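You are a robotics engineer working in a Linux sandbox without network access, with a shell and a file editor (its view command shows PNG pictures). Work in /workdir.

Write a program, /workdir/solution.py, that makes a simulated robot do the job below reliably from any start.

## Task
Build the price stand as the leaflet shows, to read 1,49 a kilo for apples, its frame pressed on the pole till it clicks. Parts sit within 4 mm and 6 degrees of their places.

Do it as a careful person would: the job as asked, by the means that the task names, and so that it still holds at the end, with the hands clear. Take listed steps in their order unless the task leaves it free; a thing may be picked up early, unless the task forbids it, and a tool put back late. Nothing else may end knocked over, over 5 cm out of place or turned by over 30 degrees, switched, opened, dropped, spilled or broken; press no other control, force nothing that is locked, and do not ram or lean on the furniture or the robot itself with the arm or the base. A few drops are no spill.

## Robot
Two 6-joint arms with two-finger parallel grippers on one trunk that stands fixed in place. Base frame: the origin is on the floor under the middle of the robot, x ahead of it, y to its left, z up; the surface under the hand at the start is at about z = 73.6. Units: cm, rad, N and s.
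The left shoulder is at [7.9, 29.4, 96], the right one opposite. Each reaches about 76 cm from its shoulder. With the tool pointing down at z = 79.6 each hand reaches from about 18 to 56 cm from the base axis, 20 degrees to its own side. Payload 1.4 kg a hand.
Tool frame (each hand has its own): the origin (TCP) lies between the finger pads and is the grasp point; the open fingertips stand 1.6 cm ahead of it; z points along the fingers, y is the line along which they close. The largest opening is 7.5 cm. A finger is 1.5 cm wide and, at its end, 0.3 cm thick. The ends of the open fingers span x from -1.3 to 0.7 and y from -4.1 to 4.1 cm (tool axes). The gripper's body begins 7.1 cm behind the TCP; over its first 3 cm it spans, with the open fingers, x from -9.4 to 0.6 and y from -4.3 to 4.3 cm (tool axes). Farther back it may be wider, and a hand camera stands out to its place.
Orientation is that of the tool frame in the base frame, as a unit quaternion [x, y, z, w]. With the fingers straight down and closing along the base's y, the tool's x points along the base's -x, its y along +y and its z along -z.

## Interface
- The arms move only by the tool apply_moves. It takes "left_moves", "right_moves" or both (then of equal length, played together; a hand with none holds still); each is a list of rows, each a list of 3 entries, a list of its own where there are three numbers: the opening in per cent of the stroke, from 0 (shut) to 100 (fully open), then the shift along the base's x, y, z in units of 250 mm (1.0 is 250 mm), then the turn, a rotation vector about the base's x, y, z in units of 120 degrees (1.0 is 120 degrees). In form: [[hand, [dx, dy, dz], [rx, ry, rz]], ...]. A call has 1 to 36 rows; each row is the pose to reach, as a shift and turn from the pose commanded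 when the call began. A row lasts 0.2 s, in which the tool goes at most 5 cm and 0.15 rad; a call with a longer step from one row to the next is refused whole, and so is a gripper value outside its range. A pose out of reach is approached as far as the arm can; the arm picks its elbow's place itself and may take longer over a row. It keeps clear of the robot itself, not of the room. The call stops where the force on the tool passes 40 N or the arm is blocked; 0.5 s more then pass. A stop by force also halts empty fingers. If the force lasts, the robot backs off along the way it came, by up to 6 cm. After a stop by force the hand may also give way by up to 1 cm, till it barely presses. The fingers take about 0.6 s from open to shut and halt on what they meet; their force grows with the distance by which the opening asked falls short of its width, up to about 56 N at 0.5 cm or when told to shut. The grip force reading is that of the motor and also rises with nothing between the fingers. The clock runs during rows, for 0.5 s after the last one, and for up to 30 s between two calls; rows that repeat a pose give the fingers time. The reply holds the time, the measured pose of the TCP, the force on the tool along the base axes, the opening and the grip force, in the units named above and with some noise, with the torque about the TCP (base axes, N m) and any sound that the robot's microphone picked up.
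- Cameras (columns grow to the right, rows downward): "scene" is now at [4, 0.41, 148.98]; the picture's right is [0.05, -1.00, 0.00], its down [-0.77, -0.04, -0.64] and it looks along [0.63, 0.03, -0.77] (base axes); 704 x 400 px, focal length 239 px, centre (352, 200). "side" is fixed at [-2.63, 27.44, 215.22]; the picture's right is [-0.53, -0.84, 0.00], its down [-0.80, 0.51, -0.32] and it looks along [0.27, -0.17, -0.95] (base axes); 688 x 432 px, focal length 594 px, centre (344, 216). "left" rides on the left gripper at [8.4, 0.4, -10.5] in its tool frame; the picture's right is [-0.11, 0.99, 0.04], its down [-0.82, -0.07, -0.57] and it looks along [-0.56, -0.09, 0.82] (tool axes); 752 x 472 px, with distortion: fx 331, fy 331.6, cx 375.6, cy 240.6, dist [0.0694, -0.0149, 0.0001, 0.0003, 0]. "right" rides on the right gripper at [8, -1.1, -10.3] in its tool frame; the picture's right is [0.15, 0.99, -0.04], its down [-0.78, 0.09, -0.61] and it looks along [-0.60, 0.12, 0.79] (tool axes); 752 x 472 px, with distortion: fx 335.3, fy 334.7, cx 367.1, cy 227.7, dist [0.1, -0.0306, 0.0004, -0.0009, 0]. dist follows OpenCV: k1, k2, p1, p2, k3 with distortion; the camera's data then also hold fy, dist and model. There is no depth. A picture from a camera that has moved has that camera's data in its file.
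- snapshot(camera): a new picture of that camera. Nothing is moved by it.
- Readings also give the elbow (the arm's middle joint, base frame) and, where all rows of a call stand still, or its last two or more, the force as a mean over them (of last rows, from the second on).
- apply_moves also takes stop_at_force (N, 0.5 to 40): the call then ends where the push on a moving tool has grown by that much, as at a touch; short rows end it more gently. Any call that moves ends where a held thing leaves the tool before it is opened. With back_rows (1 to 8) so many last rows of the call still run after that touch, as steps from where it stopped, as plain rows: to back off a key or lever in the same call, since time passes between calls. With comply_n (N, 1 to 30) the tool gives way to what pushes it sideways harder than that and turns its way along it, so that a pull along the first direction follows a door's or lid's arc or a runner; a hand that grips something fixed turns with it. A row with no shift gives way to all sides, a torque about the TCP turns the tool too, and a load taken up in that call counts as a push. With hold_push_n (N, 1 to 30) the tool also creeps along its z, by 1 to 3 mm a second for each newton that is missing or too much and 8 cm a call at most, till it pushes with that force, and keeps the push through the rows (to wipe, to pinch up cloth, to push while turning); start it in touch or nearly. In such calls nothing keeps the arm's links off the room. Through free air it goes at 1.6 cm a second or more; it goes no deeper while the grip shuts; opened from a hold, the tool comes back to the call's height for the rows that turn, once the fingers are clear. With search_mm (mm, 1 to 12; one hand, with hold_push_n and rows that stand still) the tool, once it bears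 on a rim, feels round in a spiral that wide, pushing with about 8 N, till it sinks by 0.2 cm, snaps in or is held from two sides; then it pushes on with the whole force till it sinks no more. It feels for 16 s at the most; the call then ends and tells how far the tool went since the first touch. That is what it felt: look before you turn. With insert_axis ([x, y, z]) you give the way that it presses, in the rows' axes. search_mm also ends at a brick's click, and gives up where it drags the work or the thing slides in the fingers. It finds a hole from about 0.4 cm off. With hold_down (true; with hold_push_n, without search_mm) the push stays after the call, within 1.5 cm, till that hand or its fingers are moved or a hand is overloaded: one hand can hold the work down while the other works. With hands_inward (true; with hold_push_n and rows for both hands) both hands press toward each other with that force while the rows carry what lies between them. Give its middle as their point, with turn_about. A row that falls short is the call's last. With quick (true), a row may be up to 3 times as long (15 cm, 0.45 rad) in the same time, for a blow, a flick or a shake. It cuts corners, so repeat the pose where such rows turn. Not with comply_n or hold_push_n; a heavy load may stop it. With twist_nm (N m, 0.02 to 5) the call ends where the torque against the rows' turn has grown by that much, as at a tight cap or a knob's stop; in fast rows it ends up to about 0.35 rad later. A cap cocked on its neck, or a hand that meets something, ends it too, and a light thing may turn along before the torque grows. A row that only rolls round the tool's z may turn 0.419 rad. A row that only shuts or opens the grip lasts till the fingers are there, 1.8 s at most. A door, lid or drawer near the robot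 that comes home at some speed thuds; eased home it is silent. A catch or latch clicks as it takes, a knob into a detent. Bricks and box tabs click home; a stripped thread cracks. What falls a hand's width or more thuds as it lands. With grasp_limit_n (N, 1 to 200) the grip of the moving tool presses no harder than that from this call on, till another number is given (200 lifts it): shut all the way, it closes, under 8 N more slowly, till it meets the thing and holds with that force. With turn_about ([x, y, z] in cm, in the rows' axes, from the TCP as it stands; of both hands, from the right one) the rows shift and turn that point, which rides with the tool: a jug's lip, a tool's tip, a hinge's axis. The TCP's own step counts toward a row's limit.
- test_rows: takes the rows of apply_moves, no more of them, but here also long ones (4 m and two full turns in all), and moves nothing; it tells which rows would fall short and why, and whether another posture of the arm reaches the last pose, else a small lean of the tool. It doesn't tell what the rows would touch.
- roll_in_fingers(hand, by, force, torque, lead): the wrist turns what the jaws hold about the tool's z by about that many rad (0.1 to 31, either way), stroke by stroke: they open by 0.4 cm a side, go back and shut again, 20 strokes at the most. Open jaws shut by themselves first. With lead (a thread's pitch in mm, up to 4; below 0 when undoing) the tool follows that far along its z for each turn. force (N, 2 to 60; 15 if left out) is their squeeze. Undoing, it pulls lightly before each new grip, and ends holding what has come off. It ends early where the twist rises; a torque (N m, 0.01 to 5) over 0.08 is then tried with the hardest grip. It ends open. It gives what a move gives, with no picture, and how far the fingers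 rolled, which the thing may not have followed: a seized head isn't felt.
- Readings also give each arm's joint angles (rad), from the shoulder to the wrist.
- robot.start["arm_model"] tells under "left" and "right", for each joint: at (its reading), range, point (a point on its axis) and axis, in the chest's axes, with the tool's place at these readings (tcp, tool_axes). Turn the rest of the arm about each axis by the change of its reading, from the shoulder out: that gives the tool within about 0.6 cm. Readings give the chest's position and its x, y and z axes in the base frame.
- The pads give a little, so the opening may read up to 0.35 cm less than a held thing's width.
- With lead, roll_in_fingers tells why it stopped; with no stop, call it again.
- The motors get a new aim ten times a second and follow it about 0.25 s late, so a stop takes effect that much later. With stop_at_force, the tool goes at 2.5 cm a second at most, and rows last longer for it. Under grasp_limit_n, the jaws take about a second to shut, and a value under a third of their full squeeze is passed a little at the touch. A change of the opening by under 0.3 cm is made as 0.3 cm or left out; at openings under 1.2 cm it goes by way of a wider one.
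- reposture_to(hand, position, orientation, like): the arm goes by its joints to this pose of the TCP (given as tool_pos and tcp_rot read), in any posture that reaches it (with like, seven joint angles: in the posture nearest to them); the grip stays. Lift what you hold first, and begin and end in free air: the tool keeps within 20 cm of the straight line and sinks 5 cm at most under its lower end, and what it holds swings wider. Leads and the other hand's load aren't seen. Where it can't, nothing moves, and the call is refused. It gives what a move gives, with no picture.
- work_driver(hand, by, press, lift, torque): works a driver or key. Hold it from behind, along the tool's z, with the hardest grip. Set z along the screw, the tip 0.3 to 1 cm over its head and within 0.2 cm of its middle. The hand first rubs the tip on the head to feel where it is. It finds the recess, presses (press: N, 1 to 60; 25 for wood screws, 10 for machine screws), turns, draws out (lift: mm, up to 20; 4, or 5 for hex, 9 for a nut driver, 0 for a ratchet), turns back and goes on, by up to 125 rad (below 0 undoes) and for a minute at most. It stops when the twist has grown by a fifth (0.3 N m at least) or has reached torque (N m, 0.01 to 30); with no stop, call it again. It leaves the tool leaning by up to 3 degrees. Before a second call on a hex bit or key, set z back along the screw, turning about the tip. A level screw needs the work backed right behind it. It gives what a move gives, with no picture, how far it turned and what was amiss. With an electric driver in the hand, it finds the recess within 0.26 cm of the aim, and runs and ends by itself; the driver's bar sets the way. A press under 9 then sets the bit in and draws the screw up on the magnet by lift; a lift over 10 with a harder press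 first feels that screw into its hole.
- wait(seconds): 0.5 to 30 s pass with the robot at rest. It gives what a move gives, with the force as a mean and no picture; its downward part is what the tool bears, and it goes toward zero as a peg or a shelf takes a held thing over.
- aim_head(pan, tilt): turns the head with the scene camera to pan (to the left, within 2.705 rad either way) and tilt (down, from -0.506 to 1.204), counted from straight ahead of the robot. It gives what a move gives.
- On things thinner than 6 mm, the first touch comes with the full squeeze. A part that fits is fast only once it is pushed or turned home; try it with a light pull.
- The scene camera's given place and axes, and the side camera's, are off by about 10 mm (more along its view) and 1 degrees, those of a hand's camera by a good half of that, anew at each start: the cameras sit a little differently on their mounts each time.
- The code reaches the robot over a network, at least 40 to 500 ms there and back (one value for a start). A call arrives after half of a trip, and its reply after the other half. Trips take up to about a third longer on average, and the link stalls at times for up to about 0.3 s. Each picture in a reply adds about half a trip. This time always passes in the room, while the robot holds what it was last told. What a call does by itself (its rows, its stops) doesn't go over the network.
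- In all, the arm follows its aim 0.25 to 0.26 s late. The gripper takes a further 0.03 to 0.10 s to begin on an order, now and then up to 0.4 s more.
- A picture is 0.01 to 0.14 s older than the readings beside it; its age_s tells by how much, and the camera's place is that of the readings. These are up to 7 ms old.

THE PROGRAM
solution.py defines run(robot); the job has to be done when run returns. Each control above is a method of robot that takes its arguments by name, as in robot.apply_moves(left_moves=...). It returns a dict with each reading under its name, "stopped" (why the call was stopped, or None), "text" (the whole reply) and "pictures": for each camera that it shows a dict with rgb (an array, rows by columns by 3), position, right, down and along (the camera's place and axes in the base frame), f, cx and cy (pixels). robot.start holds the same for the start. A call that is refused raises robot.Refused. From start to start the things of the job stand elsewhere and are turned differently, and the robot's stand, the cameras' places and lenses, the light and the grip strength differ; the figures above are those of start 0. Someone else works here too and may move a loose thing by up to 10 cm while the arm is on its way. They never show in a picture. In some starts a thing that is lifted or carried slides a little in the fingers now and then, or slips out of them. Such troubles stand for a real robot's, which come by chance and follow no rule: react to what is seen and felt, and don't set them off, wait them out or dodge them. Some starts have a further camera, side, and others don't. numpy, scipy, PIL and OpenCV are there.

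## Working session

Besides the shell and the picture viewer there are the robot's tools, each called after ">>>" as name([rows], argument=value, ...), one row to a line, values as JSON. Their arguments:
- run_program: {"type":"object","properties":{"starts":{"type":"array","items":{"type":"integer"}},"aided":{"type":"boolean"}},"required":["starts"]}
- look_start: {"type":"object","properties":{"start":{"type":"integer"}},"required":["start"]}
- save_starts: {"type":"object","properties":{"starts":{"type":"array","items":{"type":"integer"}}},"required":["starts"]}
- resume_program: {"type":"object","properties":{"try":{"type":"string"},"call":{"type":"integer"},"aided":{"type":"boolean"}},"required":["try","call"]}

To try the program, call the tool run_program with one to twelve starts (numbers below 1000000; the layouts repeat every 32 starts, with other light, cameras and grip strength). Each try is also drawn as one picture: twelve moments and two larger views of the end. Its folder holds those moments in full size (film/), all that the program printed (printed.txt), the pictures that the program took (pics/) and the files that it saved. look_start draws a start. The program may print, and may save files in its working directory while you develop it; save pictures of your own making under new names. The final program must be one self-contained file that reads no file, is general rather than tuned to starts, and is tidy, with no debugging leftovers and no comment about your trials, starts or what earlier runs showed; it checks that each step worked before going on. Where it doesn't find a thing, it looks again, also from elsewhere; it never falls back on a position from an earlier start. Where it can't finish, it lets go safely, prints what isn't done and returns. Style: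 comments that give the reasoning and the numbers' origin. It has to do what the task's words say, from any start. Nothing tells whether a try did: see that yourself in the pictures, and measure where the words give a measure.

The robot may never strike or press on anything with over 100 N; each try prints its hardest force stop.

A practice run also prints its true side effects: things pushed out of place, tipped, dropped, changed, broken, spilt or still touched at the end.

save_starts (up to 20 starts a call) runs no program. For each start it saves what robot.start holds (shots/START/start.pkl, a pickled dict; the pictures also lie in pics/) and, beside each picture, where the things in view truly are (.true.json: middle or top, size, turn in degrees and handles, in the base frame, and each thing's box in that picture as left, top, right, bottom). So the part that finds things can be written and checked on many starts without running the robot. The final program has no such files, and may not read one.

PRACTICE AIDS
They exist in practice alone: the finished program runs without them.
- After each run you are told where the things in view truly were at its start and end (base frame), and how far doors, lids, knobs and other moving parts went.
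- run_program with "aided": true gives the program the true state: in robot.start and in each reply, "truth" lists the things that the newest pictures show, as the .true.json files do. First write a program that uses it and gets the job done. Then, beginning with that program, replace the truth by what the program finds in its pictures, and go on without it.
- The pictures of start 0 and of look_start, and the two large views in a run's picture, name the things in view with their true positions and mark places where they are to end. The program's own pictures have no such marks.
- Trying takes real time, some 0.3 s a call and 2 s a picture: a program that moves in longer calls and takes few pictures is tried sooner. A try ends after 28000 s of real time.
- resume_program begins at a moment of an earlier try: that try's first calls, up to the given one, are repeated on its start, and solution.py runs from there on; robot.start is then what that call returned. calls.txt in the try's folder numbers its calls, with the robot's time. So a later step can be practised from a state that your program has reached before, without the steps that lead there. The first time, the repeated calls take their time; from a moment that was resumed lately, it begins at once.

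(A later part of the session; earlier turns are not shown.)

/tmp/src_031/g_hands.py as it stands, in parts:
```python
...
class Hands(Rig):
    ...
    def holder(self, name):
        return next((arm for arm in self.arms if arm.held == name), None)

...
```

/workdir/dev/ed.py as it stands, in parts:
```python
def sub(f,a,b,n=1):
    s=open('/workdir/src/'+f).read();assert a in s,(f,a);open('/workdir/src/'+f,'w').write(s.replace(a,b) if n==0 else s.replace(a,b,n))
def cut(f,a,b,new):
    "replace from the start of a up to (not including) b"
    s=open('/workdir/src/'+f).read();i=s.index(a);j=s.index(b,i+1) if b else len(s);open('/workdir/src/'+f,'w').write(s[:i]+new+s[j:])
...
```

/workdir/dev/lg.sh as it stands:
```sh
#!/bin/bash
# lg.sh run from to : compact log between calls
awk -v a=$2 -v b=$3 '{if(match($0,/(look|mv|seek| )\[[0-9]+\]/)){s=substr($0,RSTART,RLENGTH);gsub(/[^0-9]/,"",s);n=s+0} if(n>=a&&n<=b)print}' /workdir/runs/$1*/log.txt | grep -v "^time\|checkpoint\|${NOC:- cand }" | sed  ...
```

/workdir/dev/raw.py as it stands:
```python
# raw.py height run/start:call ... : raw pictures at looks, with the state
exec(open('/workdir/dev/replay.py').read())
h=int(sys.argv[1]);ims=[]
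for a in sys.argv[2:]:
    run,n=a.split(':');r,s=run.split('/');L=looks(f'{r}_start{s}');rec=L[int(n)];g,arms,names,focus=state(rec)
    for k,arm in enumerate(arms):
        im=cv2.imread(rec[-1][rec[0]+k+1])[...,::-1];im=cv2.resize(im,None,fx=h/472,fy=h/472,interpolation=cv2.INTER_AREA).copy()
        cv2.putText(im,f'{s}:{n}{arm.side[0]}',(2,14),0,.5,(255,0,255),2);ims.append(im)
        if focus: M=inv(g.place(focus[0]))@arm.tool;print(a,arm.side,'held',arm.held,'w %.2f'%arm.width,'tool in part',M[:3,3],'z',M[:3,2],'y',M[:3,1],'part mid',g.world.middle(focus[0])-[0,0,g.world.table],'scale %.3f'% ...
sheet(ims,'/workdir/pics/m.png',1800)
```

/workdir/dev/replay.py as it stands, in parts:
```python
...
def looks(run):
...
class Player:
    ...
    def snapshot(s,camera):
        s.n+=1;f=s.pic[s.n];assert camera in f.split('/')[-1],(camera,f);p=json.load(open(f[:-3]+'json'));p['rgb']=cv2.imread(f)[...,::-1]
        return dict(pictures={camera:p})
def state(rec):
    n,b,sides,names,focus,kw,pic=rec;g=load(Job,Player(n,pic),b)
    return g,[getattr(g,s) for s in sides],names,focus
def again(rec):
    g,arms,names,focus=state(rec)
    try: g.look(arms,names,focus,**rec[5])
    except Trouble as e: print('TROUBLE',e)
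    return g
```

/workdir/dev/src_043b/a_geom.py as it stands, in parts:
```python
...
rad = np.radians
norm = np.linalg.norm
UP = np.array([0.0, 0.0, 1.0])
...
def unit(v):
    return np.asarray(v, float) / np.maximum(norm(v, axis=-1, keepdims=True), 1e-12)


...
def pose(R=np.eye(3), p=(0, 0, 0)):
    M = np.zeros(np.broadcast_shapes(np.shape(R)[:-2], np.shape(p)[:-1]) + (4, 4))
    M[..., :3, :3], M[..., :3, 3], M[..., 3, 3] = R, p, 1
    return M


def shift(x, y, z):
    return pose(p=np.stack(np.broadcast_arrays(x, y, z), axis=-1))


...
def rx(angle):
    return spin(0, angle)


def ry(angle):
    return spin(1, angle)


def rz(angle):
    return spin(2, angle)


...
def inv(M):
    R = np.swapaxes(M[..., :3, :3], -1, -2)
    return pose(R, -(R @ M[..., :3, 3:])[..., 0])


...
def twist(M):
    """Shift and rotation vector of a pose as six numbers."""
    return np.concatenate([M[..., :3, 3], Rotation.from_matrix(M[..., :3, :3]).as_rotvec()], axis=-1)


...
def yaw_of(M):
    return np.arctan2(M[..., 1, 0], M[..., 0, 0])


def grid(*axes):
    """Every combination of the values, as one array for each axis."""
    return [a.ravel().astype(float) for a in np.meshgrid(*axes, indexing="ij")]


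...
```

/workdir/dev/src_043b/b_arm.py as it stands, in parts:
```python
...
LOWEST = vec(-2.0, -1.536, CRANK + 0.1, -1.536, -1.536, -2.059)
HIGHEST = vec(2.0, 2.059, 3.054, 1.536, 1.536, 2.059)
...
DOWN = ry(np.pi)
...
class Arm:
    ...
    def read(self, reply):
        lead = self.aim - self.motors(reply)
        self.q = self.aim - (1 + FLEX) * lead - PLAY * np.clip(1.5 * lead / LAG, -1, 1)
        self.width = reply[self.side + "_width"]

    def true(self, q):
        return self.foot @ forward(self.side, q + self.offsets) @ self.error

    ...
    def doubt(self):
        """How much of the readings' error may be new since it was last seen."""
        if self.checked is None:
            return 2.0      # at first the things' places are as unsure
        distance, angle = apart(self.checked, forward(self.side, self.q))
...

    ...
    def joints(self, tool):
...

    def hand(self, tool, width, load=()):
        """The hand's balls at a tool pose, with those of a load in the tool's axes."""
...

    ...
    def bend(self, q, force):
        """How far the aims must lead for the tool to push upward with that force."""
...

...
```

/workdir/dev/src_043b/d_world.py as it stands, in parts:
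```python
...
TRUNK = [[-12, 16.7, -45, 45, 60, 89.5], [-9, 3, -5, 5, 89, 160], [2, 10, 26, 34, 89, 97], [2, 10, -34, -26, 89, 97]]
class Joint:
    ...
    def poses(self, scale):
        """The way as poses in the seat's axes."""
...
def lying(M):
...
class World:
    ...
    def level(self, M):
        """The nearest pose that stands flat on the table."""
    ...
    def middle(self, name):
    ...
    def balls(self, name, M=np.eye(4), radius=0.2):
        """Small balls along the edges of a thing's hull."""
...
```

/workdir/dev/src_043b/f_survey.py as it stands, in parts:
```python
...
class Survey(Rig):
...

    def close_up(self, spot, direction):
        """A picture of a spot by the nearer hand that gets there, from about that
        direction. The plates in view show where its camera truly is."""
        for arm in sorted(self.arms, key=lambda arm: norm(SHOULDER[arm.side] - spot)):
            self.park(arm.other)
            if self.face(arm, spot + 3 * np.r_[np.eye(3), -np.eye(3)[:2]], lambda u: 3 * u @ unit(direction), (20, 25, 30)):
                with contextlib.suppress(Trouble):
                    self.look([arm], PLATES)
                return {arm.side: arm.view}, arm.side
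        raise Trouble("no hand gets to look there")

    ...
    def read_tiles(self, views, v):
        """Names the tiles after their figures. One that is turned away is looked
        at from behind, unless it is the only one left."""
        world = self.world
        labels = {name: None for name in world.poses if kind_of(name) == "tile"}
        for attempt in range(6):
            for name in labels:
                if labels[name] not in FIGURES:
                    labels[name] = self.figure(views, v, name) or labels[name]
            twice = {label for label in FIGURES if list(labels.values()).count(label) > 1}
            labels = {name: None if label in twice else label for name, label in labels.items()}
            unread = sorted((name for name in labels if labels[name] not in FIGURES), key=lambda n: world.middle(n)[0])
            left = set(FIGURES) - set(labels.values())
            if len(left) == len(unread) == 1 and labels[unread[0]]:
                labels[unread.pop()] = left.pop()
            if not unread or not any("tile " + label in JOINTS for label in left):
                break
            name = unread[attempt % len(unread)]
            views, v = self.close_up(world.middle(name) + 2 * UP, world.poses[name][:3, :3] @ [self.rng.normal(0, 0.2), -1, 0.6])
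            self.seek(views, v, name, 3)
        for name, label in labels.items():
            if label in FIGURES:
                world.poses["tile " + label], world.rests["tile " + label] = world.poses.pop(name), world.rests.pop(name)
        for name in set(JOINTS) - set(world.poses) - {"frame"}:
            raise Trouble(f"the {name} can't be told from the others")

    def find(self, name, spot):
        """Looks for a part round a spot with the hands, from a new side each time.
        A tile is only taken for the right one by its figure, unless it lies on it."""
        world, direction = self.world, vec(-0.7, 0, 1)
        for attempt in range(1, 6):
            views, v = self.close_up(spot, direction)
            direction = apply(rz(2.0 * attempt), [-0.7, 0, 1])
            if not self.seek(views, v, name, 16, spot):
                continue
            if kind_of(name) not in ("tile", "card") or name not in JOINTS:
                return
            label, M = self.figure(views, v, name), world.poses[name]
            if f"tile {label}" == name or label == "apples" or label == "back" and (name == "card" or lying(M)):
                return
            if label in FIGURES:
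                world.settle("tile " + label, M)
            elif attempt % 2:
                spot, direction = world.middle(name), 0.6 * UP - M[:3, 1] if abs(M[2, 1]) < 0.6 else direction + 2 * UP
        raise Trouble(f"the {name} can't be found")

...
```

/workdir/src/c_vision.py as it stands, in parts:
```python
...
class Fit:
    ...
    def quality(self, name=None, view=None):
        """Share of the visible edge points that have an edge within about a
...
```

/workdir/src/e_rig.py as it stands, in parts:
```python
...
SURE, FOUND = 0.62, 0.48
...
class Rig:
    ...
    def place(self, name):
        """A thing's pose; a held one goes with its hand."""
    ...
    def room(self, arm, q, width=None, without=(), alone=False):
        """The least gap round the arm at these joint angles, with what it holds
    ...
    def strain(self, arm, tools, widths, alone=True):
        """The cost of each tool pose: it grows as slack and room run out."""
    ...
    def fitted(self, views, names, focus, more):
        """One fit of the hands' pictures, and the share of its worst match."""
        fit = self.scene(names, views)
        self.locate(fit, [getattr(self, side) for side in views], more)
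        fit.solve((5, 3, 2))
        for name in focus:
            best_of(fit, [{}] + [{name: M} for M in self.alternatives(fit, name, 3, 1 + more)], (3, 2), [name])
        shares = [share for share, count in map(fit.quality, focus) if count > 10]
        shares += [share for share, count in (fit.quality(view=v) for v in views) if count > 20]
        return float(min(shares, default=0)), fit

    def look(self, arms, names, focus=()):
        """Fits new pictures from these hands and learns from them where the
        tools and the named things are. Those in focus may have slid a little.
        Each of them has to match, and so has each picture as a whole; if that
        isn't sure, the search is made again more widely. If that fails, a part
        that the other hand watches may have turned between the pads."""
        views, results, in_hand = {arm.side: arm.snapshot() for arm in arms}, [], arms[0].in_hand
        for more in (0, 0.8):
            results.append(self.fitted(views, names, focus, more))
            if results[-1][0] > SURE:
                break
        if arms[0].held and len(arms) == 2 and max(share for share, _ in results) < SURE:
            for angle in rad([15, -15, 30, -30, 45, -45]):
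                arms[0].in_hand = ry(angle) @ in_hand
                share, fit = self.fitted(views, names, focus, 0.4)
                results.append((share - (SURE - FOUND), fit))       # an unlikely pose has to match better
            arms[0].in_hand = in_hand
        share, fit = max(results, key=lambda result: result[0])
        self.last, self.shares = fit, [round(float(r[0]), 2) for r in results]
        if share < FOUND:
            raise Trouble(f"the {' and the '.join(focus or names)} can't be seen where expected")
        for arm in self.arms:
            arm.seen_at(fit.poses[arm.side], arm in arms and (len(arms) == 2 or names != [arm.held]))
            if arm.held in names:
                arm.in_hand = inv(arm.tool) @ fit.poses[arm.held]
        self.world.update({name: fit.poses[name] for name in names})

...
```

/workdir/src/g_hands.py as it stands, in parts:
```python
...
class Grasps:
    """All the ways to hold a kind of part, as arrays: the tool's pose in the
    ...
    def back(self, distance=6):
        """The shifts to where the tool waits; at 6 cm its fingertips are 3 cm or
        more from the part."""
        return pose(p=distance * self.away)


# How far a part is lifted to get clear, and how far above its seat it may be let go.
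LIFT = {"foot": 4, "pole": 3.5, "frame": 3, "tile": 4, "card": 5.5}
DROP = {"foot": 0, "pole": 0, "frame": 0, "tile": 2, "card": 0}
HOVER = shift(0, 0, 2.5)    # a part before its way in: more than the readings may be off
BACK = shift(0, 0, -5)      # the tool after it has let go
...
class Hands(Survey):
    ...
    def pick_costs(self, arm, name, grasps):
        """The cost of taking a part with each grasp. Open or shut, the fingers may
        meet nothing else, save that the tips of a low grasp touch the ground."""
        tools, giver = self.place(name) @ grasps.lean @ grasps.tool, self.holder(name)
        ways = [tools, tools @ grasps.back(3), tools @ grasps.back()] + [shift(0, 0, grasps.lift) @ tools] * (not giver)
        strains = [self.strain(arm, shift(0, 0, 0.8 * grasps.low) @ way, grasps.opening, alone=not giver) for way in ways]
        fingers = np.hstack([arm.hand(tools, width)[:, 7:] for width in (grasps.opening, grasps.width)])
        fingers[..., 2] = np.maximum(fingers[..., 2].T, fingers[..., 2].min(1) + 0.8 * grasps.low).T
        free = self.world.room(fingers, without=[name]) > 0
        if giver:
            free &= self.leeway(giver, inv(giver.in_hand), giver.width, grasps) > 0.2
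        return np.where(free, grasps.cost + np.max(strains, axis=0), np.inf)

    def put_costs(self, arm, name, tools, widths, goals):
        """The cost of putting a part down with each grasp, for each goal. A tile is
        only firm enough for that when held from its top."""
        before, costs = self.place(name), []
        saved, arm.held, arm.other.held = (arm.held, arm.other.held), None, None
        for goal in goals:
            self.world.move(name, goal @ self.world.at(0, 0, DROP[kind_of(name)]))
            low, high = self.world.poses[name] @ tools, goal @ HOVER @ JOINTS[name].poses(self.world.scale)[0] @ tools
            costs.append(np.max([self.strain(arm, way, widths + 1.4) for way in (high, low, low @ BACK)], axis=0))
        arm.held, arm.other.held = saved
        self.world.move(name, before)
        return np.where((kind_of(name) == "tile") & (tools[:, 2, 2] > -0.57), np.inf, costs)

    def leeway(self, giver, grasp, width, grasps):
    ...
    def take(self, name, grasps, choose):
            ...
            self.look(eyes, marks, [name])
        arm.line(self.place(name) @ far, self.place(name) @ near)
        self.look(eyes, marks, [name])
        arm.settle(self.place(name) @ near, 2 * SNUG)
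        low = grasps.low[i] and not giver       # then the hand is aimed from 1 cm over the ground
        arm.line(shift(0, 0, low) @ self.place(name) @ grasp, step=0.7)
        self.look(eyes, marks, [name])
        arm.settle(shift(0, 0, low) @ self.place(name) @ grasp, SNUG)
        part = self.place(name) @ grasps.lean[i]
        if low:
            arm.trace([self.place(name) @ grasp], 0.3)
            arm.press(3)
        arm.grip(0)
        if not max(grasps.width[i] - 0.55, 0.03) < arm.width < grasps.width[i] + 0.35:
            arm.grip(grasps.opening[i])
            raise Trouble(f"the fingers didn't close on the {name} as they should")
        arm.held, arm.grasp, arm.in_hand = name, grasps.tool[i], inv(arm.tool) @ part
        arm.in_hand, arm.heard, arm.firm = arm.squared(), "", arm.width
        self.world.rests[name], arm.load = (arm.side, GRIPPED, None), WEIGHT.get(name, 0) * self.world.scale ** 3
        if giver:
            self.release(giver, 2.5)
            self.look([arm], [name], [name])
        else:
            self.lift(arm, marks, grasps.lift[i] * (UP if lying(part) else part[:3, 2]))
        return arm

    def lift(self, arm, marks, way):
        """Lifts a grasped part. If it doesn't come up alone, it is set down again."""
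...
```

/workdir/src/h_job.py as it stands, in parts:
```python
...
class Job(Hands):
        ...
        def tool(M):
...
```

View /workdir/pics/m.png

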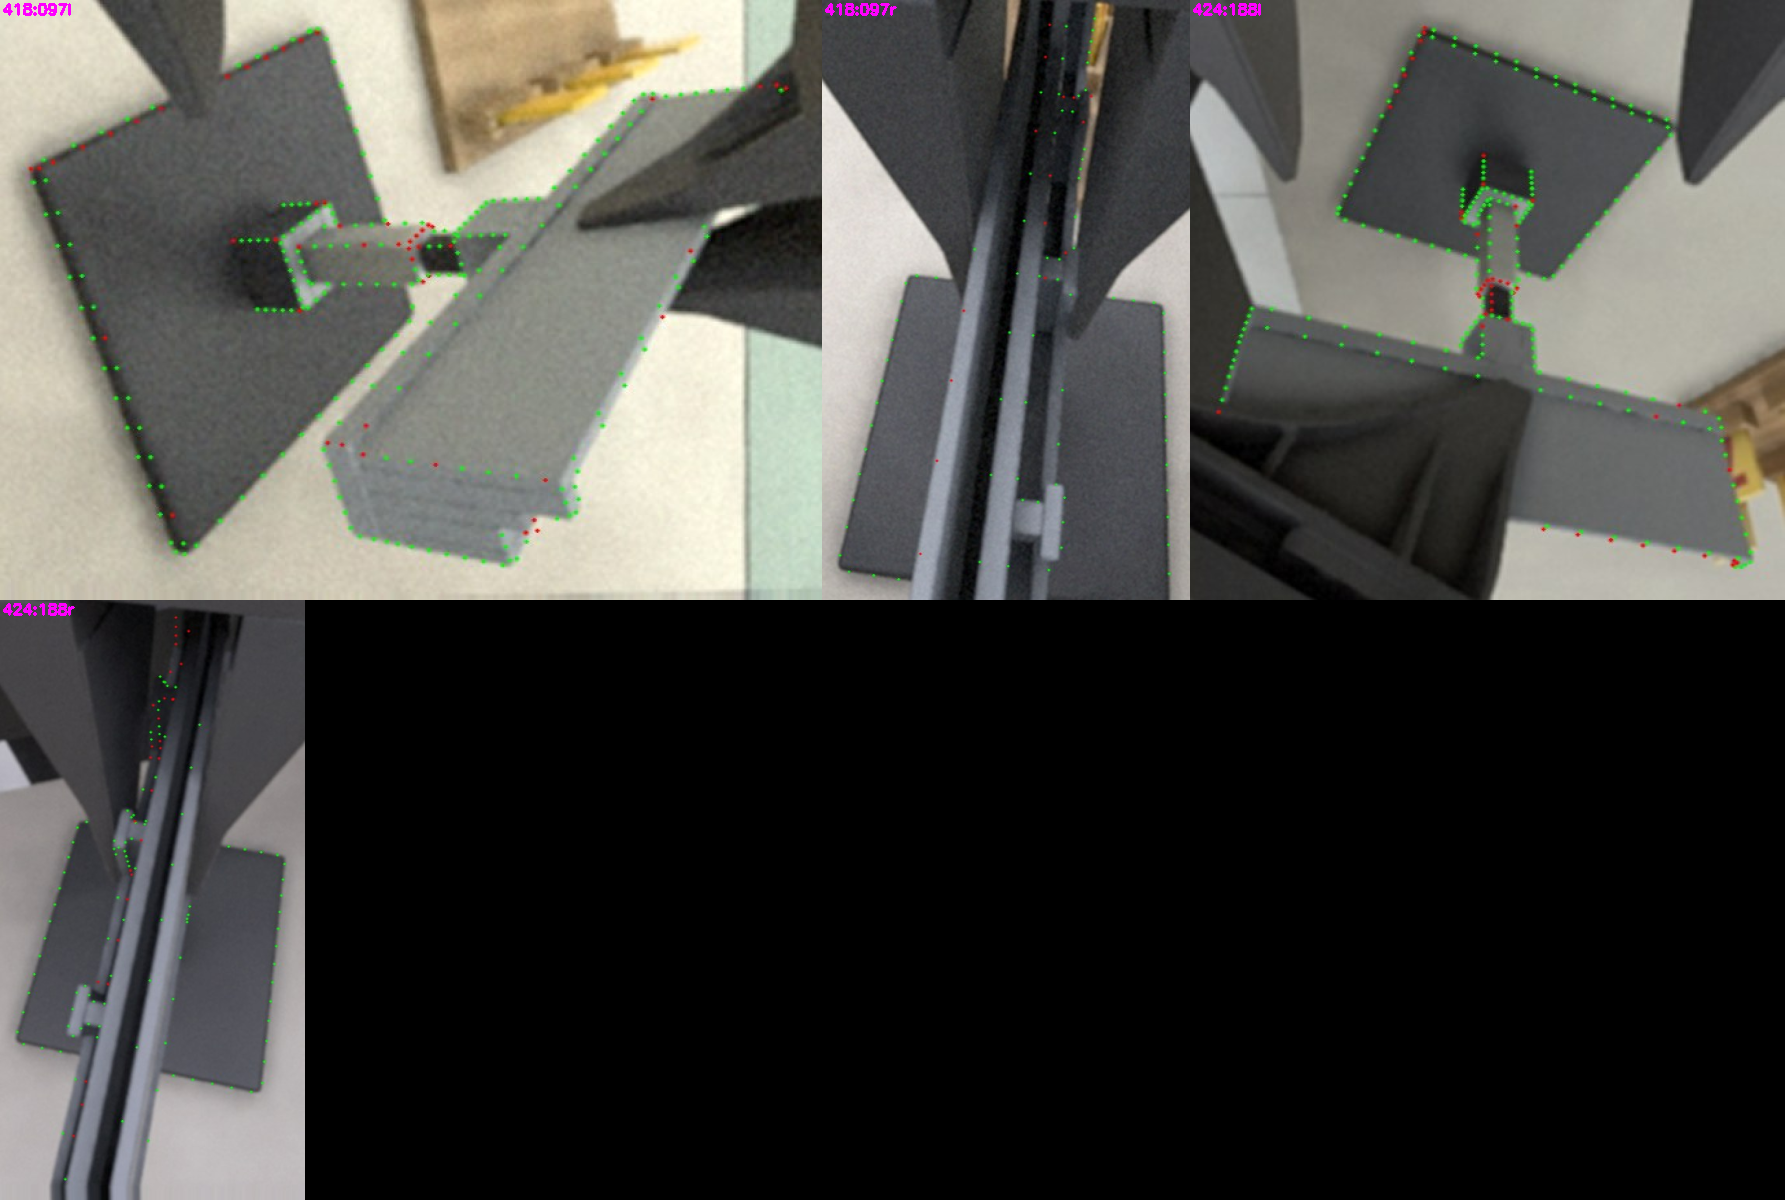

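```bash
cd /workdir && sed -n 1,58p src/d_world.py | grep -n "TRUNK" -B3 -A4; cat > /tmp/e.py <<'E'
exec(open('/workdir/dev/ed.py').read())
sub('e_rig.py','''        shares = [share for share, count in map(fit.quality, focus) if count > 10]
''','''        # A part that shows few points, some of them faint, gets the benefit of the doubt.
        shares = [(share * count + 15 * SURE) / (count + 15) for share, count in map(fit.quality, focus) if count > 10]
''')
cut('e_rig.py','''        isn't sure, the search is made again more widely.''','''        share, fit = max(results, key=lambda result: result[0])
        self.last''','''        isn't sure, the search is made again more widely. A wide part that still
        matches badly from both hands may have turned between the pads."""
        views, results = {arm.side: arm.snapshot() for arm in arms}, []
        held, in_hand = arms[0].held, arms[0].in_hand
        for more in (0, 0.8):
            results.append(self.fitted(views, names, focus, more))
            if results[-1][0] > SURE:
                break
        if held in ("frame", "card") and len(arms) == 2 and all(fit.quality(held)[0] < SURE for _, fit in results):
            for angle in rad([15, -15, 30, -30, 45, -45]):
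                arms[0].in_hand = ry(angle) @ in_hand
                share, fit = self.fitted(views, names, focus, 0.4)
                # An unlikely pose has to match better.
                results.append((min(share, fit.quality(held)[0]) - (SURE - FOUND), fit))
            arms[0].in_hand = in_hand
''')
# 3: the sought thing doesn't hide itself
sub('f_survey.py','def close_up(self, spot, direction):','def close_up(self, name, spot, direction):')
sub('f_survey.py','''        """A picture of a spot by the nearer hand that gets there, from about that
        direction. The plates in view show where its camera truly is."""''','''        """A picture of the spot where a part is sought, by the nearer hand that gets
        there, from about that direction. The plates show where its camera truly is."""''')
sub('f_survey.py','lambda u: 3 * u @ unit(direction), (20, 25, 30)):','lambda u: 3 * u @ unit(direction), (20, 25, 30), [name]):')
sub('f_survey.py','self.close_up(world.middle(name) + 2 * UP,','self.close_up(name, world.middle(name) + 2 * UP,')
sub('f_survey.py','self.close_up(spot, direction)','self.close_up(name, spot, direction)')
E
python3 /tmp/e.py; cat > /tmp/t.py <<'E'
exec(open('/workdir/dev/replay.py').read())
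g,arms,names,focus=state(looks('046_start424')[157]);a=arms[0]
print(a.side,a.q,a.tool,g.station[:3,3],np.degrees(yaw_of(g.station)))
for F in (0,6,12,17,22,32):
    q=a.q+a.bend(a.q,-F);b=a.balls(q,a.width)
    out=[]
    for box in TRUNK:
        box=np.array(box);d=norm(np.maximum(abs(b[:,:3]-(box[0::2]+box[1::2])/2)-(box[1::2]-box[0::2])/2,0),axis=1)-b[:,3];out.append((int(d.argmin()),round(d.min(),1)))
    print(F,a.true(q)[:3,3],out)
E
python3 /tmp/t.py
```

```text
51-    "leaflet": block(21.5, 7, 0, 28.5, at=(0, 6.3)),
52-}
53-# The robot's own platform, the mast of its head and the feet of its arms.
54:TRUNK = [[-12, 16.7, -45, 45, 60, 89.5], [-9, 3, -5, 5, 89, 160], [2, 10, 26, 34, 89, 97], [2, 10, -34, -26, 89, 97]]
55-
56-
57-class Joint:
58-    """Where a part belongs: its seat on its parent, that deep under the rim.
right [ 1.21  0.52  1.72  0.93  0.32 -1.45] [[ 0.86 -0.41  0.3  27.87]
 [-0.4  -0.91 -0.12  1.83]
 [ 0.33 -0.02 -0.95 86.6 ]
 [ 0.    0.    0.    1.  ]] [28.    2.   74.21] -25.000000000000004
0 [27.87  1.83 86.6 ] [(34, np.float64(0.9)), (2, np.float64(5.4)), (8, np.float64(14.6)), (0, np.float64(5.8))]
6 [26.8   1.48 84.67] [(34, np.float64(-0.6)), (2, np.float64(5.1)), (8, np.float64(14.5)), (0, np.float64(5.8))]
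12 [25.67  1.05 82.83] [(13, np.float64(-1.9)), (2, np.float64(4.8)), (8, np.float64(14.5)), (0, np.float64(5.7))]
17 [24.68  0.64 81.38] [(13, np.float64(-2.9)), (2, np.float64(4.6)), (8, np.float64(14.6)), (0, np.float64(5.7))]
22 [23.66  0.18 79.99] [(13, np.float64(-3.2)), (2, np.float64(4.4)), (8, np.float64(14.8)), (0, np.float64(5.6))]
32 [21.53 -0.84 77.45] [(12, np.float64(-3.2)), (2, np.float64(4.1)), (8, np.float64(15.2)), (0, np.float64(5.5))]
```

```bash
cd /workdir && cat > /tmp/e.py <<'E'
exec(open('/workdir/dev/ed.py').read())
sub('g_hands.py','''        return pose(p=distance * self.away)
''','''        return pose(p=distance * self.away)

    def lifts(self, part):
        """The ways up for a part at that pose: along itself, if it stands in a holder."""
        return self.lift[:, None] * (UP if lying(part) else (part @ self.lean)[:, :3, 2])
''')
sub('g_hands.py','''        tools, giver = self.place(name) @ grasps.lean @ grasps.tool, self.holder(name)
        ways = [tools, tools @ grasps.back(3), tools @ grasps.back()] + [shift(0, 0, grasps.lift) @ tools] * (not giver)
''','''        part, giver = self.place(name), self.holder(name)
        tools = part @ grasps.lean @ grasps.tool
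        ways = [tools, tools @ grasps.back(3), tools @ grasps.back()] + [pose(p=grasps.lifts(part)) @ tools] * (not giver)
''')
sub('g_hands.py','''        part = self.place(name) @ grasps.lean[i]
''','''        part, way_up = self.place(name) @ grasps.lean[i], grasps.lifts(self.place(name))[i]
''')
sub('g_hands.py','self.lift(arm, marks, grasps.lift[i] * (UP if lying(part) else part[:3, 2]))','self.lift(arm, marks, way_up)')
sub('g_hands.py','''            costs.append(np.max([self.strain(arm, way, widths + 1.4) for way in (high, low, low @ BACK)], axis=0))
''','''            costs.append(np.max([self.strain(arm, way, widths + 1.4) for way in (high, low, low @ BACK)], axis=0))
            if name == "frame":
                # The push that clicks aims 5 cm lower and 3 cm nearer, and the robot refuses an aim in its own body.
                costs[-1] -= 3 * np.minimum(self.world.room(arm.hand(shift(-3, 0, -5) @ low, widths), self.world.poses), 0)
''')
E
python3 /tmp/e.py; grep -n "table=False" src/*.py; dev/lg.sh 046_start433 328 364 250; python3 dev/raw.py 470 046/433:336 046/433:359
```

```text
 mv[328] l trace 0.9 miss [-0.1 -0.0 -0.3] F [4.5, -2.8, 0.5]
 mv[329] l grip 0.0 miss [0.0 0.0 -0.0] F [1.2, -0.6, 0.2] w0.29
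 mv[330] l grip 0.0 miss [-0.0 -0.0 0.] F [1.1, -1.7, 0.4] w1.49
 mv[331] l trace 5.0 miss [-0.2 0.1 -0.2] F [4.8, -1.7, 0.6]
 look[333] l+r S[0.7] foot:0.00/0.8 pole:0.00/0.6 frame:0.67/0.7 nine:0.81/0.7 one:0.49/0.8 kilo:0.78/0.8 four:0.81/0.7 dl[0.0 -0.0 -0.1 -0.1 0.3 0.2] dr[0.0 0.0 -0.0 -0.0 0.0 0.0] d_tile kilo[0.2 -0.2 -0.1 1. 0.8 -0.9]
height 0.03
===== card
 mv[334] r travel 51.7 miss [0.0 0.1 -0.0] F [2.3, -1.9, 1.9]
 mv[335] l travel 32.3 miss [-0.0 -0.2 -0.0] F [-6.3, 0.9, -0.4]
 look[336] l S[0.6] board:0.6 card:0.7 dl[0.3 -0.2 -0.1 0.4 -0.7 -0.3] d_card[-0.1 -0.1 -0.0 -1.4 0.2 1.6]
Trouble with the card: no hand can reach the card
===== card
 mv[337] l trace 5.0 miss [0.7 -0.2 0.0] F [-4.8, 1.4, 0.5]
 mv[338] l travel 43.5 miss [-0.0 -0.0 -0.1] F [2.2, 2.1, 2.4]
 seek[340] foot scene True 1.1s table
 seek[340] board scene True 0.6s table
 seek[340] rack scene True 0.9s table
 seek[340] card scene True 0.3s board
 mv[341] l travel 35.5 miss [0.0 0.0 -0.0] F [-4.7, -1.6, 0.5]
 look[342] l S[0.57, 0.5] foot:0.0 board:0.5 rack:0.0 dl[0.0 -0.0 -0.0 1.0 0.5 0.2]
 seek[342] card left True 0.4s board
 figure card left apples
 mv[344] l travel 7.3 miss [-0.0 -0.0 0.1] F [-2.9, 0.4, 0.2]
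 look[345] l S[0.6] board:0.6 card:0.7 dl[-0.1 0.2 0.0 -0.1 0.5 0.0] d_card[0.0 -0.1 -0. -0.6 -0.1 0.0]
 mv[347] l travel 2.3 miss [-0.5 0.0 -0.9] F [-1.1, 0.6, -0.3]
 look[348] l S[0.7] board:0.6 card:0.8 dl[0.1 -0.0 -0.1 0.4 0.0 -0.5] d_card[-0.1 -0.0 -0. -0.5 -0.3 0.1]
 mv[350] l travel 6.4 miss [-0.1 0.0 -0.0] F [-2.0, -1.0, 0.9]
 look[351] l S[0.6] board:0.6 card:0.6 dl[-0.0 0.2 0.1 0.1 -0.0 0.1] d_card[0.0 -0.0 -0.0 -0.1 0.3 0.0]
 mv[352] l trace 2.2 miss [-0.3 0.0 0.2] F [-0.5, -0.6, 1.4]
 look[353] l S[0.7] board:0.6 card:0.7 dl[0.0 0. -0.0 -0.0 -0.2 -0.0] d_card[0.0 0.0 -0. -0.0 -0.0 -0.2]
 mv[354] l settle 0.4 miss [-0.0 -0. 0.1] F [-2.3, 0.3, 0.3] w7.43
 mv[355] l trace 3.7 miss [0.0 -0.0 0.1] F [-6.9, 0.5, 1.4]
 look[356] l S[0.7] board:0.7 card:0.7 dl[-0. -0.0 0. -0.1 0.1 -0.0] d_card[-0.0 0.0 0. -2.0 0.0 -0.1]
 mv[357] l settle 0.1 miss [0.6 -0.0 0.3] F [-3.4, 0.0, 3.0] w7.43
 mv[358] l settle 0.5 miss [-0.2 0.0 0.2] F [3.0, -0.1, 3.6] w7.43
 mv[359] l settle 0.3 miss [-0.1 0.0 0.4] F [-0.5, -0.7, 0.6] w7.43
 mv[360] l settle 0.5 miss [0.2 0.0 0.2] F [0.8, 0.5, 3.5] w7.43
 mv[361] l settle 0.4 miss [0.4 0.0 0.3] F [2.8, -0.4, 6.2] w7.43
 mv[362] l grip 0.0 miss [0.1 0.0 0.1] F [-1.2, 0.3, 0.9] w3.46
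 mv[363] l grip 0.0 miss [-0.0 0.0 0.0] F [-3.2, -0.3, 0.4] w7.37
Trouble with the card: the fingers didn't close on the card as they should
===== card
 mv[364] l trace 5.0 miss [-1.4 0.2 -3.4] F [-3.8, 0.3, -0.2]
046/433:336 left held None w 7.43 tool in part [ 4.65 -3.03 14.36] z [-0.71  0.15 -0.69] y [-0.   -0.98 -0.21] part mid [63.49 35.76  7.23] scale 1.017 mount [-0.2  -0.3   0.24  0.22  0.22 -0.21]Traceback (most recent call last):
  File "/workdir/dev/raw.py", line 5, in <module>
    run,n=a.split(':');r,s=run.split('/');L=looks(f'{r}_start{s}');rec=L[int(n)];g,arms,names,focus=state(rec)
                                                                       ~^^^^^^^^
KeyError: 359
```

```bash
cd /workdir && python3 dev/raw.py 470 046/433:336 046/433:356;  cat > /tmp/t.py <<'E'
exec(open('/workdir/dev/replay.py').read())
for n in (336,356):
    g=again(looks('046_start433')[n]);a=g.left;G=Grasps(g.world,'card')
    print(a.q,LOWEST,HIGHEST,g.place('card')[:3,3],np.degrees(yaw_of(g.place('card'))), 'tilt',np.degrees(twist(inv(g.world.level(g.place('card')))@g.place('card'))[3:]))
    for g.daring in (0,.5,1):
        c=g.pick_costs(a,'card',G)
        print(g.daring,np.isfinite(c).sum())
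        for i in np.argsort(c)[:4]:
            if np.isfinite(c[i]):
                T=g.place('card')@G.lean[i]@G.tool[i]
                print('  ',round(c[i],1),G.tool[i][:3,3],G.tool[i][:3,2],G.tool[i][:3,0],'lean',np.degrees(twist(G.lean[i])[3]).round(),[a.joints(M)[1].round(1) for M in (T,T@G.back()[i],pose(p=G.lifts(g.place('card'))[i])@T)],a.joints(T)[0])
E
python3 /tmp/t.py; grep -n "def spin" -A5 src/a_geom.py; grep -E "mv\[(35[4-9]|36[0-4])\]" runs/046_start433/log.txt
```

```text
046/433:336 left held None w 7.43 tool in part [ 4.65 -3.03 14.36] z [-0.71  0.15 -0.69] y [-0.   -0.98 -0.21] part mid [63.49 35.76  7.23] scale 1.017 mount [-0.2  -0.3   0.24  0.22  0.22 -0.21]
046/433:356 left held None w 7.43 tool in part [-4.43 -2.18 10.84] z [-0.5   0.18 -0.85] y [0.01 0.98 0.2 ] part mid [63.38 35.63  7.31] scale 1.017 mount [-0.2  -0.3   0.24  0.22  0.22 -0.21]
[-0.13  1.04  0.69  1.25 -0.77 -1.62] [-2.   -1.54  0.34 -1.54 -1.54 -2.06] [2.   2.06 3.05 1.54 1.54 2.06] [63.22 35.96 74.85] -95.07883614068602 tilt [-3.2   0.13  0.  ]
0 0
0.5 2
   9.2 [-8.06  0.   10.92] [-0.5   0.   -0.87] [-0.87  0.    0.5 ] lean 12.0 [np.float64(0.4), np.float64(0.1), np.float64(0.0)] [ 0.03  1.26  0.53  1.14 -0.51  1.67]
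   10.0 [-4.5   0.   10.92] [-0.5   0.   -0.87] [-0.87  0.    0.5 ] lean 12.0 [np.float64(0.4), np.float64(-0.1), np.float64(0.0)] [-0.03  1.26  0.54  1.18 -0.53  1.59]
1 2
   9.2 [-8.06  0.   10.92] [-0.5   0.   -0.87] [-0.87  0.    0.5 ] lean 12.0 [np.float64(0.4), np.float64(0.1), np.float64(0.0)] [ 0.03  1.26  0.53  1.14 -0.51  1.67]
   10.0 [-4.5   0.   10.92] [-0.5   0.   -0.87] [-0.87  0.    0.5 ] lean 12.0 [np.float64(0.4), np.float64(-0.1), np.float64(0.0)] [-0.03  1.26  0.54  1.18 -0.53  1.59]
[-0.03  1.18  0.68  1.11 -0.51  1.61] [-2.   -1.54  0.34 -1.54 -1.54 -2.06] [2.   2.06 3.05 1.54 1.54 2.06] [63.08 35.72 74.94] -95.85518114700582 tilt [-4.96  0.31  0.01]
0 0
0.5 0
1 0
41:def spin(axis, angle):
42-    c, s, i, j = np.cos(angle), np.sin(angle), (axis + 1) % 3, (axis + 2) % 3
43-    M = np.tile(np.eye(4), np.shape(angle) + (1, 1))
44-    M[..., i, i], M[..., j, j], M[..., j, i], M[..., i, j] = c, c, s, -s
45-    return M
46-
   mv[354] l settle 0.4 miss [-0.06 -0.    0.17] q [ 0 -4  0  4  1  0] F [-2.3, 0.3, 0.3] w7.43
   mv[355] l trace 3.7 miss [ 0.09 -0.08  0.15] q [ -1   5 -15  11  -1   7] F [-6.9, 0.5, 1.4]
   mv[357] l settle 0.1 miss [ 0.6  -0.01  0.35] q [  1   3 -17 -19   2 -10] F [-3.4, 0.0, 3.0] w7.43
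   mv[358] l settle 0.5 miss [-0.21  0.03  0.25] q [  0   7 -24  28  -3  -6] F [3.0, -0.1, 3.6] w7.43
   mv[359] l settle 0.3 miss [-0.11  0.02  0.47] q [  0 -14  10   5   1   1] F [-0.5, -0.7, 0.6] w7.43
   mv[360] l settle 0.5 miss [0.21 0.02 0.27] q [  1  -8   6 -12   1   1] F [0.8, 0.5, 3.5] w7.43
   mv[361] l settle 0.4 miss [0.41 0.02 0.31] q [  0  -4  -1 -18  -2   0] F [2.8, -0.4, 6.2] w7.43
   mv[362] l grip 0.0 miss [0.15 0.06 0.15] q [  2   3 -11   5   1  19] F [-1.2, 0.3, 0.9] w3.46
   mv[363] l grip 0.0 miss [-0.02  0.02  0.02] q [ 0  2 -5  4  0 -2] F [-3.2, -0.3, 0.4] w7.37
   mv[364] l trace 5.0 miss [-1.47  0.22 -3.47] q [  1   2 130 -21  -3   6] F [-3.8, 0.3, -0.2]
```

View /workdir/pics/m.png

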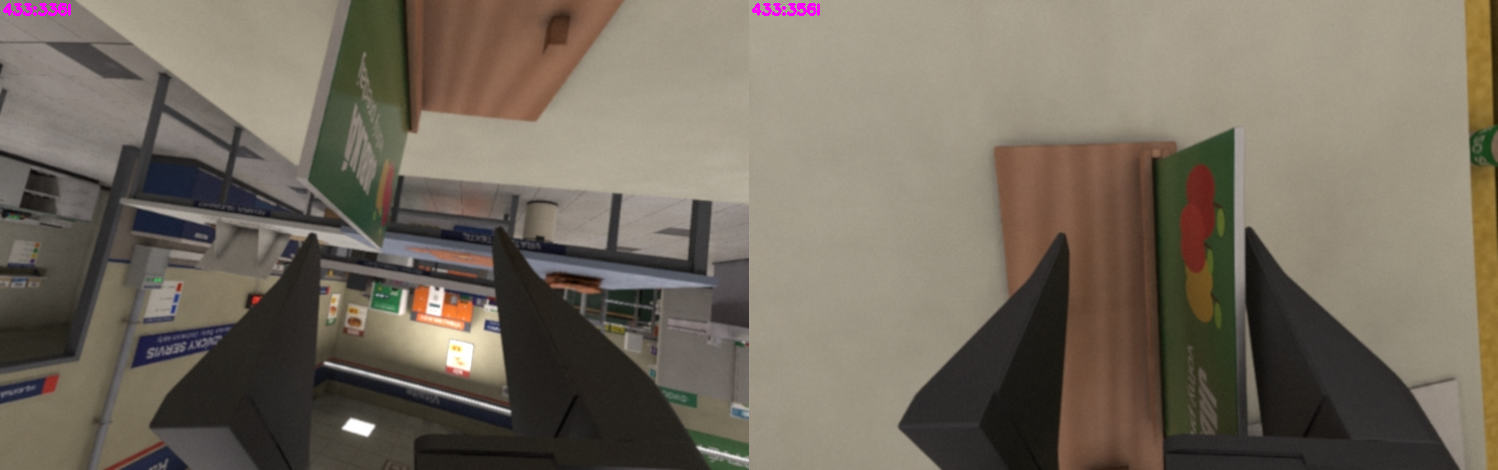

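```bash
cd /workdir && sed -n 1,52p src/d_world.py; for r in 044_start399 044_start409 043* 040*; do grep -h -B3 "didn't close" runs/$r/log.txt | cut -c1-140; done; grep -n "card" runs/046_start433/*.txt | grep -v "log.txt" | head -5
```

```text
# ---------------------------------------------------------------- the things
# Boxes (x0, x1, y0, y1, z0, z1, rounding), measured by fitting them to close
# pictures. All parts share one scale, which is found at each start. A part's
# origin is the middle of its bottom; its front looks along -y.

def block(x, y, z0, z1, rounding=0.03, at=(0, 0)):
    return [[at[0] - x, at[0] + x, at[1] - y, at[1] + y, z0, z1, rounding]]


def ring(outer, inner, z0, z1, at=(0, 0)):
    (X, Y), (x, y) = outer, inner
    return [b for s in (-1, 1) for b in block((X - x) / 2, Y, z0, z1, at=(at[0] + s * (X + x) / 2, at[1]))
            + block(x, (Y - y) / 2, z0, z1, at=(at[0], at[1] + s * (Y + y) / 2))]


def frame_boxes():
    """Socket, floor, back wall, middle wall, front lip, then the posts."""
    boxes = [[-9.45, 9.45, *b] for b in ([-1.08, 1.1, 2, 2.75], [0.65, 0.94, 2.75, 7.4],
                                         [-0.26, 0.16, 2.75, 6.63], [-1.08, -0.77, 2.75, 3.3])]
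    for x in (-4.6, 0, 4.6):
        boxes += [[x - 0.245, x + 0.245, -0.77, -0.26, 2.75, 5.82], [x - 0.55, x + 0.55, -1.08, -0.77, 3.3, 5.82]]
    for s in (-1, 1):
        boxes += [[*sorted([s * 9.45, s * inner]), *b] for inner, b in (
            (9.05, [0.16, 0.65, 2.75, 7.4]), (9.0, [-0.77, -0.26, 2.75, 5.82]), (8.65, [-1.08, -0.77, 3.3, 5.82]))]
    return ring((1.09, 1.09), (0.535, 0.535), 0, 2) + [b + [0.04] for b in boxes]


SLOTS = [(x, y) for y in (-4, 4) for x in (-7.2, 0, 7.2)]
POLE_HOLDER, CARD_HOLDER, PEG = (11.3, 0), (-3, 4.25), (-3, -3.57)
PLATES = ("foot", "board", "rack")
BOXES = {
    "foot": block(6.5, 6.5, 0, 0.8, 0.37) + ring((1.297, 1.297), (0.735, 0.735), 0.8, 3.19),
    "pole": block(0.7, 0.7, 0, 7, 0.05) + block(0.5, 0.5, 7, 8.6, 0.1),
    "frame": frame_boxes(),
    "tile": block(2, 0.2, 0, 5.8),
    "card": block(9, 0.2, 0, 12.5),
    "board": block(13.5, 6, 0, 1, 0.17) + ring((9.75, 0.78), (9.25, 0.3), 1, 3.35, CARD_HOLDER)
    + ring((1.6, 1.6), (0.85, 0.85), 1, 3, POLE_HOLDER) + block(0.5, 0.5, 1, 2.6, at=PEG),
    "rack": block(10.5, 6, 0, 1, 0.18) + [b for at in SLOTS for b in ring((2.65, 0.77), (2.18, 0.32), 1, 2.8, at)],
    "leaflet": block(21, 0.2, 0, 28) + [[-20.1, 20.1, -0.25, 0, z - 0.05, z + 0.05, 0] for z in (0.9, 12.9, 25)]
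    + [[x - 0.05, x + 0.05, -0.25, 0, 0.9, 25, 0] for x in np.linspace(-20.1, 20.1, 5)],     # its printed lines
}
# Fewer and fuller boxes, for keeping clear.
HULLS = {
    **BOXES,
    "foot": BOXES["foot"][:1] + block(1.3, 1.3, 0.8, 3.2),
    "frame": block(1.09, 1.09, 0, 2) + block(9.45, 1.09, 2, 5.82) + block(9.45, 0.6, 5.82, 7.4, at=(0, 0.34)),
    "board": BOXES["board"][:1] + BOXES["board"][-1:] + block(9.75, 0.78, 1, 3.35, at=CARD_HOLDER)
    + block(1.6, 1.6, 1, 3, at=POLE_HOLDER),
    "rack": BOXES["rack"][:1] + [b for at in SLOTS for b in block(2.65, 0.77, 1, 2.8, at=at)],
    "leaflet": block(21.5, 7, 0, 28.5, at=(0, 6.3)),
}
   mv[272] r settle 0.2 miss [-0.03  0.01 -0.05] q [ 0  0  1  0 -2  1] F [-1.0, -0.7, -1.6]
   mv[273] r grip 0.0 miss [ 0.   -0.    0.07] q [ 1  0 -1  0  3  0] F [-1.7, -1.5, -1.3]
   mv[274] r grip 0.0 miss [-0.01  0.04  0.12] q [ 1  1 -5  2  0  0] F [-1.7, -2.9, -2.7]
Trouble with the card: the fingers didn't close on the card as they should
--
 look[294] r+l doubt[0.35, 0.2] 2.5s S[0.66] card:0.66/0.84 dr[ 0.04  0.    0.04 -0.1   0.14  0.01] dl[-0.02  0.   -0.01  0.01  0.03  0.03] 
   mv[295] r grip 0.0 miss [-0.03  0.03 -0.04] q [ 3 -1  2 -3  7  8] F [1.3, -0.2, -0.4]
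   mv[296] r grip 0.0 miss [ 0.02 -0.02 -0.  ] q [-2  1 -1  1 -3 -1] F [1.4, 0.0, 0.6]
Trouble with the card: the fingers didn't close on the card as they should
 look[288] r+l doubt[0.35, 0.2] 2.3s S[0.72] card:0.72/0.73 dr[ 0.1   0.03 -0.02 -0.29  0.23 -0.04] dl[-0.    0.01 -0.03  0.03  0.06  0.08] 
   mv[289] r grip 0.0 miss [-0.04  0.04 -0.1 ] q [ 2  0  4 -6  2 15] F [1.0, -0.6, -0.3]
   mv[290] r grip 0.0 miss [-0.    0.01 -0.  ] q [0 0 0 0 0 0] F [0.5, 0.1, 0.1]
Trouble with the card: the fingers didn't close on the card as they should
```

```bash
cd /workdir && sed -n 360,364p runs/046_start433/calls.txt | cut -c1-400; ls runs/046_start433 | grep -v "^k\|^state"; python3 dev/raw.py 470 046/433:370 2>&1 | tail -1; grep -o "look\[[0-9]*\]" runs/046_start433/log.txt | tail -30 | tr '\n' ' '
```

```text
360 1161.5 s apply_moves
361 1162.8 s apply_moves
362 1164.6 s apply_moves
363 1165.9 s apply_moves
364 1169.0 s apply_moves
calls.txt
film
film.png
log.txt
looks.pkl
moves.pkl
pics
printed.txt
solution.py
KeyError: 370
look[345] look[348] look[351] look[353] look[356] look[369] look[371] look[374] look[376] look[378] look[384] look[386] look[389] look[391] look[393] look[399] look[401] look[404] look[406] look[408] look[414] look[416] look[419] look[421] look[423] look[429] look[431] look[434] look[436] look[438] 
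```

```bash
cd /workdir && cat > /tmp/t.py <<'E'
exec(open('/workdir/dev/replay.py').read())
g=again(looks('046_start433')[356]);a=g.left;w=g.world;L=w.level(g.place('card'));L[2,3]=g.place('card')[2,3]
x,z,p,r=grid(np.arange(-8,8.1,1),[5,6.5,8,9.5,10.5,11.3],rad(range(-100,101,5)),[0,np.pi])
tool=shift(x*w.scale,0,z*w.scale)@DOWN@rz(r)@ry(p)@shift(.5,0,0)
g.daring=0.5
for tilt in (0,5,7):
  for yaw in (-15,-8,0,8,15):
    P=L@rz(rad(yaw))@rx(rad(tilt));w.poses['card']=P;T=P@tool
    q,s=a.joints(T);q2,s2=a.joints(T@shift(0,0,-6));q3,s3=a.joints(P@shift(0,0,3.5)@tool)
    S=np.min([s,s2,s3],axis=0);ok=S>-1;room=np.full(len(S),-9.);room[ok]=g.room(a,q[ok],5.0,alone=True)
    S=np.where(room>.1,S,-9);
    print(tilt,yaw,' | '.join(f'x{x[i]:.0f} z{z[i]} p{np.degrees(p[i]):.0f} r{r[i]:.0f} S{s[i]:.1f},{s2[i]:.1f},{s3[i]:.1f} room{room[i]:.1f}' for i in np.argsort(-S)[:3]))
E
python3 /tmp/t.py
```

```text
0 -15 x0 z10.5 p-70 r3 S3.8,2.8,3.3 room0.3 | x0 z11.3 p-70 r3 S3.7,2.6,3.1 room0.8 | x1 z10.5 p-70 r3 S3.8,2.5,3.2 room0.3
0 -8 x-8 z5.0 p-100 r0 S-29.1,-29.6,-30.0 room-9.0 | x-8 z5.0 p-100 r3 S-0.4,-5.0,0.6 room-9.0 | x-8 z5.0 p-95 r0 S-27.1,-29.1,-28.0 room-9.0
0 0 x-8 z5.0 p-100 r0 S-29.7,-29.1,-30.6 room-9.0 | x-8 z5.0 p-100 r3 S-8.0,-45.6,-6.9 room-9.0 | x-8 z5.0 p-95 r0 S-27.3,-27.1,-28.3 room-9.0
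0 8 x-8 z5.0 p-100 r0 S-30.6,-29.7,-31.6 room-9.0 | x-8 z5.0 p-100 r3 S-42.9,-36.4,-44.0 room-9.0 | x-8 z5.0 p-95 r0 S-27.7,-27.3,-28.7 room-9.0
0 15 x-8 z5.0 p-100 r0 S-32.0,-30.5,-33.0 room-9.0 | x-8 z5.0 p-100 r3 S-35.9,-32.7,-36.9 room-9.0 | x-8 z5.0 p-95 r0 S-28.4,-27.7,-29.4 room-9.0
5 -15 x0 z10.5 p-70 r3 S6.0,5.3,5.8 room0.2 | x0 z11.3 p-70 r3 S6.0,5.3,5.7 room0.8 | x1 z10.5 p-70 r3 S6.0,5.1,5.8 room0.2
5 -8 x0 z9.5 p45 r0 S1.6,0.9,1.4 room0.2 | x0 z9.5 p-60 r3 S2.0,0.9,1.6 room0.7 | x0 z8.0 p-50 r3 S1.4,0.9,1.1 room0.5
5 0 x-8 z5.0 p-100 r0 S-29.5,-29.0,-30.4 room-9.0 | x-8 z5.0 p-100 r3 S-9.7,-44.1,-8.5 room-9.0 | x-8 z5.0 p-95 r0 S-27.2,-27.0,-28.1 room-9.0
5 8 x-8 z5.0 p-100 r0 S-30.3,-29.5,-31.3 room-9.0 | x-8 z5.0 p-100 r3 S-41.6,-35.6,-42.6 room-9.0 | x-8 z5.0 p-95 r0 S-27.6,-27.2,-28.6 room-9.0
5 15 x-8 z5.0 p-100 r0 S-31.5,-30.2,-32.5 room-9.0 | x-8 z5.0 p-100 r3 S-35.2,-32.3,-36.1 room-9.0 | x-8 z5.0 p-95 r0 S-28.2,-27.5,-29.2 room-9.0
7 -15 x0 z10.5 p-70 r3 S6.9,6.4,6.8 room0.2 | x0 z11.3 p-70 r3 S6.9,6.3,6.7 room0.8 | x1 z10.5 p-70 r3 S6.9,6.1,6.8 room0.2
7 -8 x0 z8.0 p-50 r3 S2.5,2.0,2.2 room0.5 | x0 z9.5 p-60 r3 S3.0,2.0,2.7 room0.7 | x0 z9.5 p-55 r3 S2.7,2.0,2.4 room0.7
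7 0 x-8 z11.3 p35 r0 S0.1,-0.4,-0.2 room0.7 | x-7 z11.3 p35 r0 S0.1,-0.5,-0.2 room0.7 | x-6 z11.3 p35 r0 S0.1,-0.6,-0.2 room0.7
7 8 x-8 z5.0 p-100 r0 S-30.2,-29.4,-31.1 room-9.0 | x-8 z5.0 p-100 r3 S-41.1,-35.3,-42.0 room-9.0 | x-8 z5.0 p-95 r0 S-27.5,-27.2,-28.5 room-9.0
7 15 x-8 z5.0 p-100 r0 S-31.4,-30.1,-32.3 room-9.0 | x-8 z5.0 p-100 r3 S-34.9,-32.1,-35.8 room-9.0 | x-8 z5.0 p-95 r0 S-28.1,-27.5,-29.1 room-9.0
```

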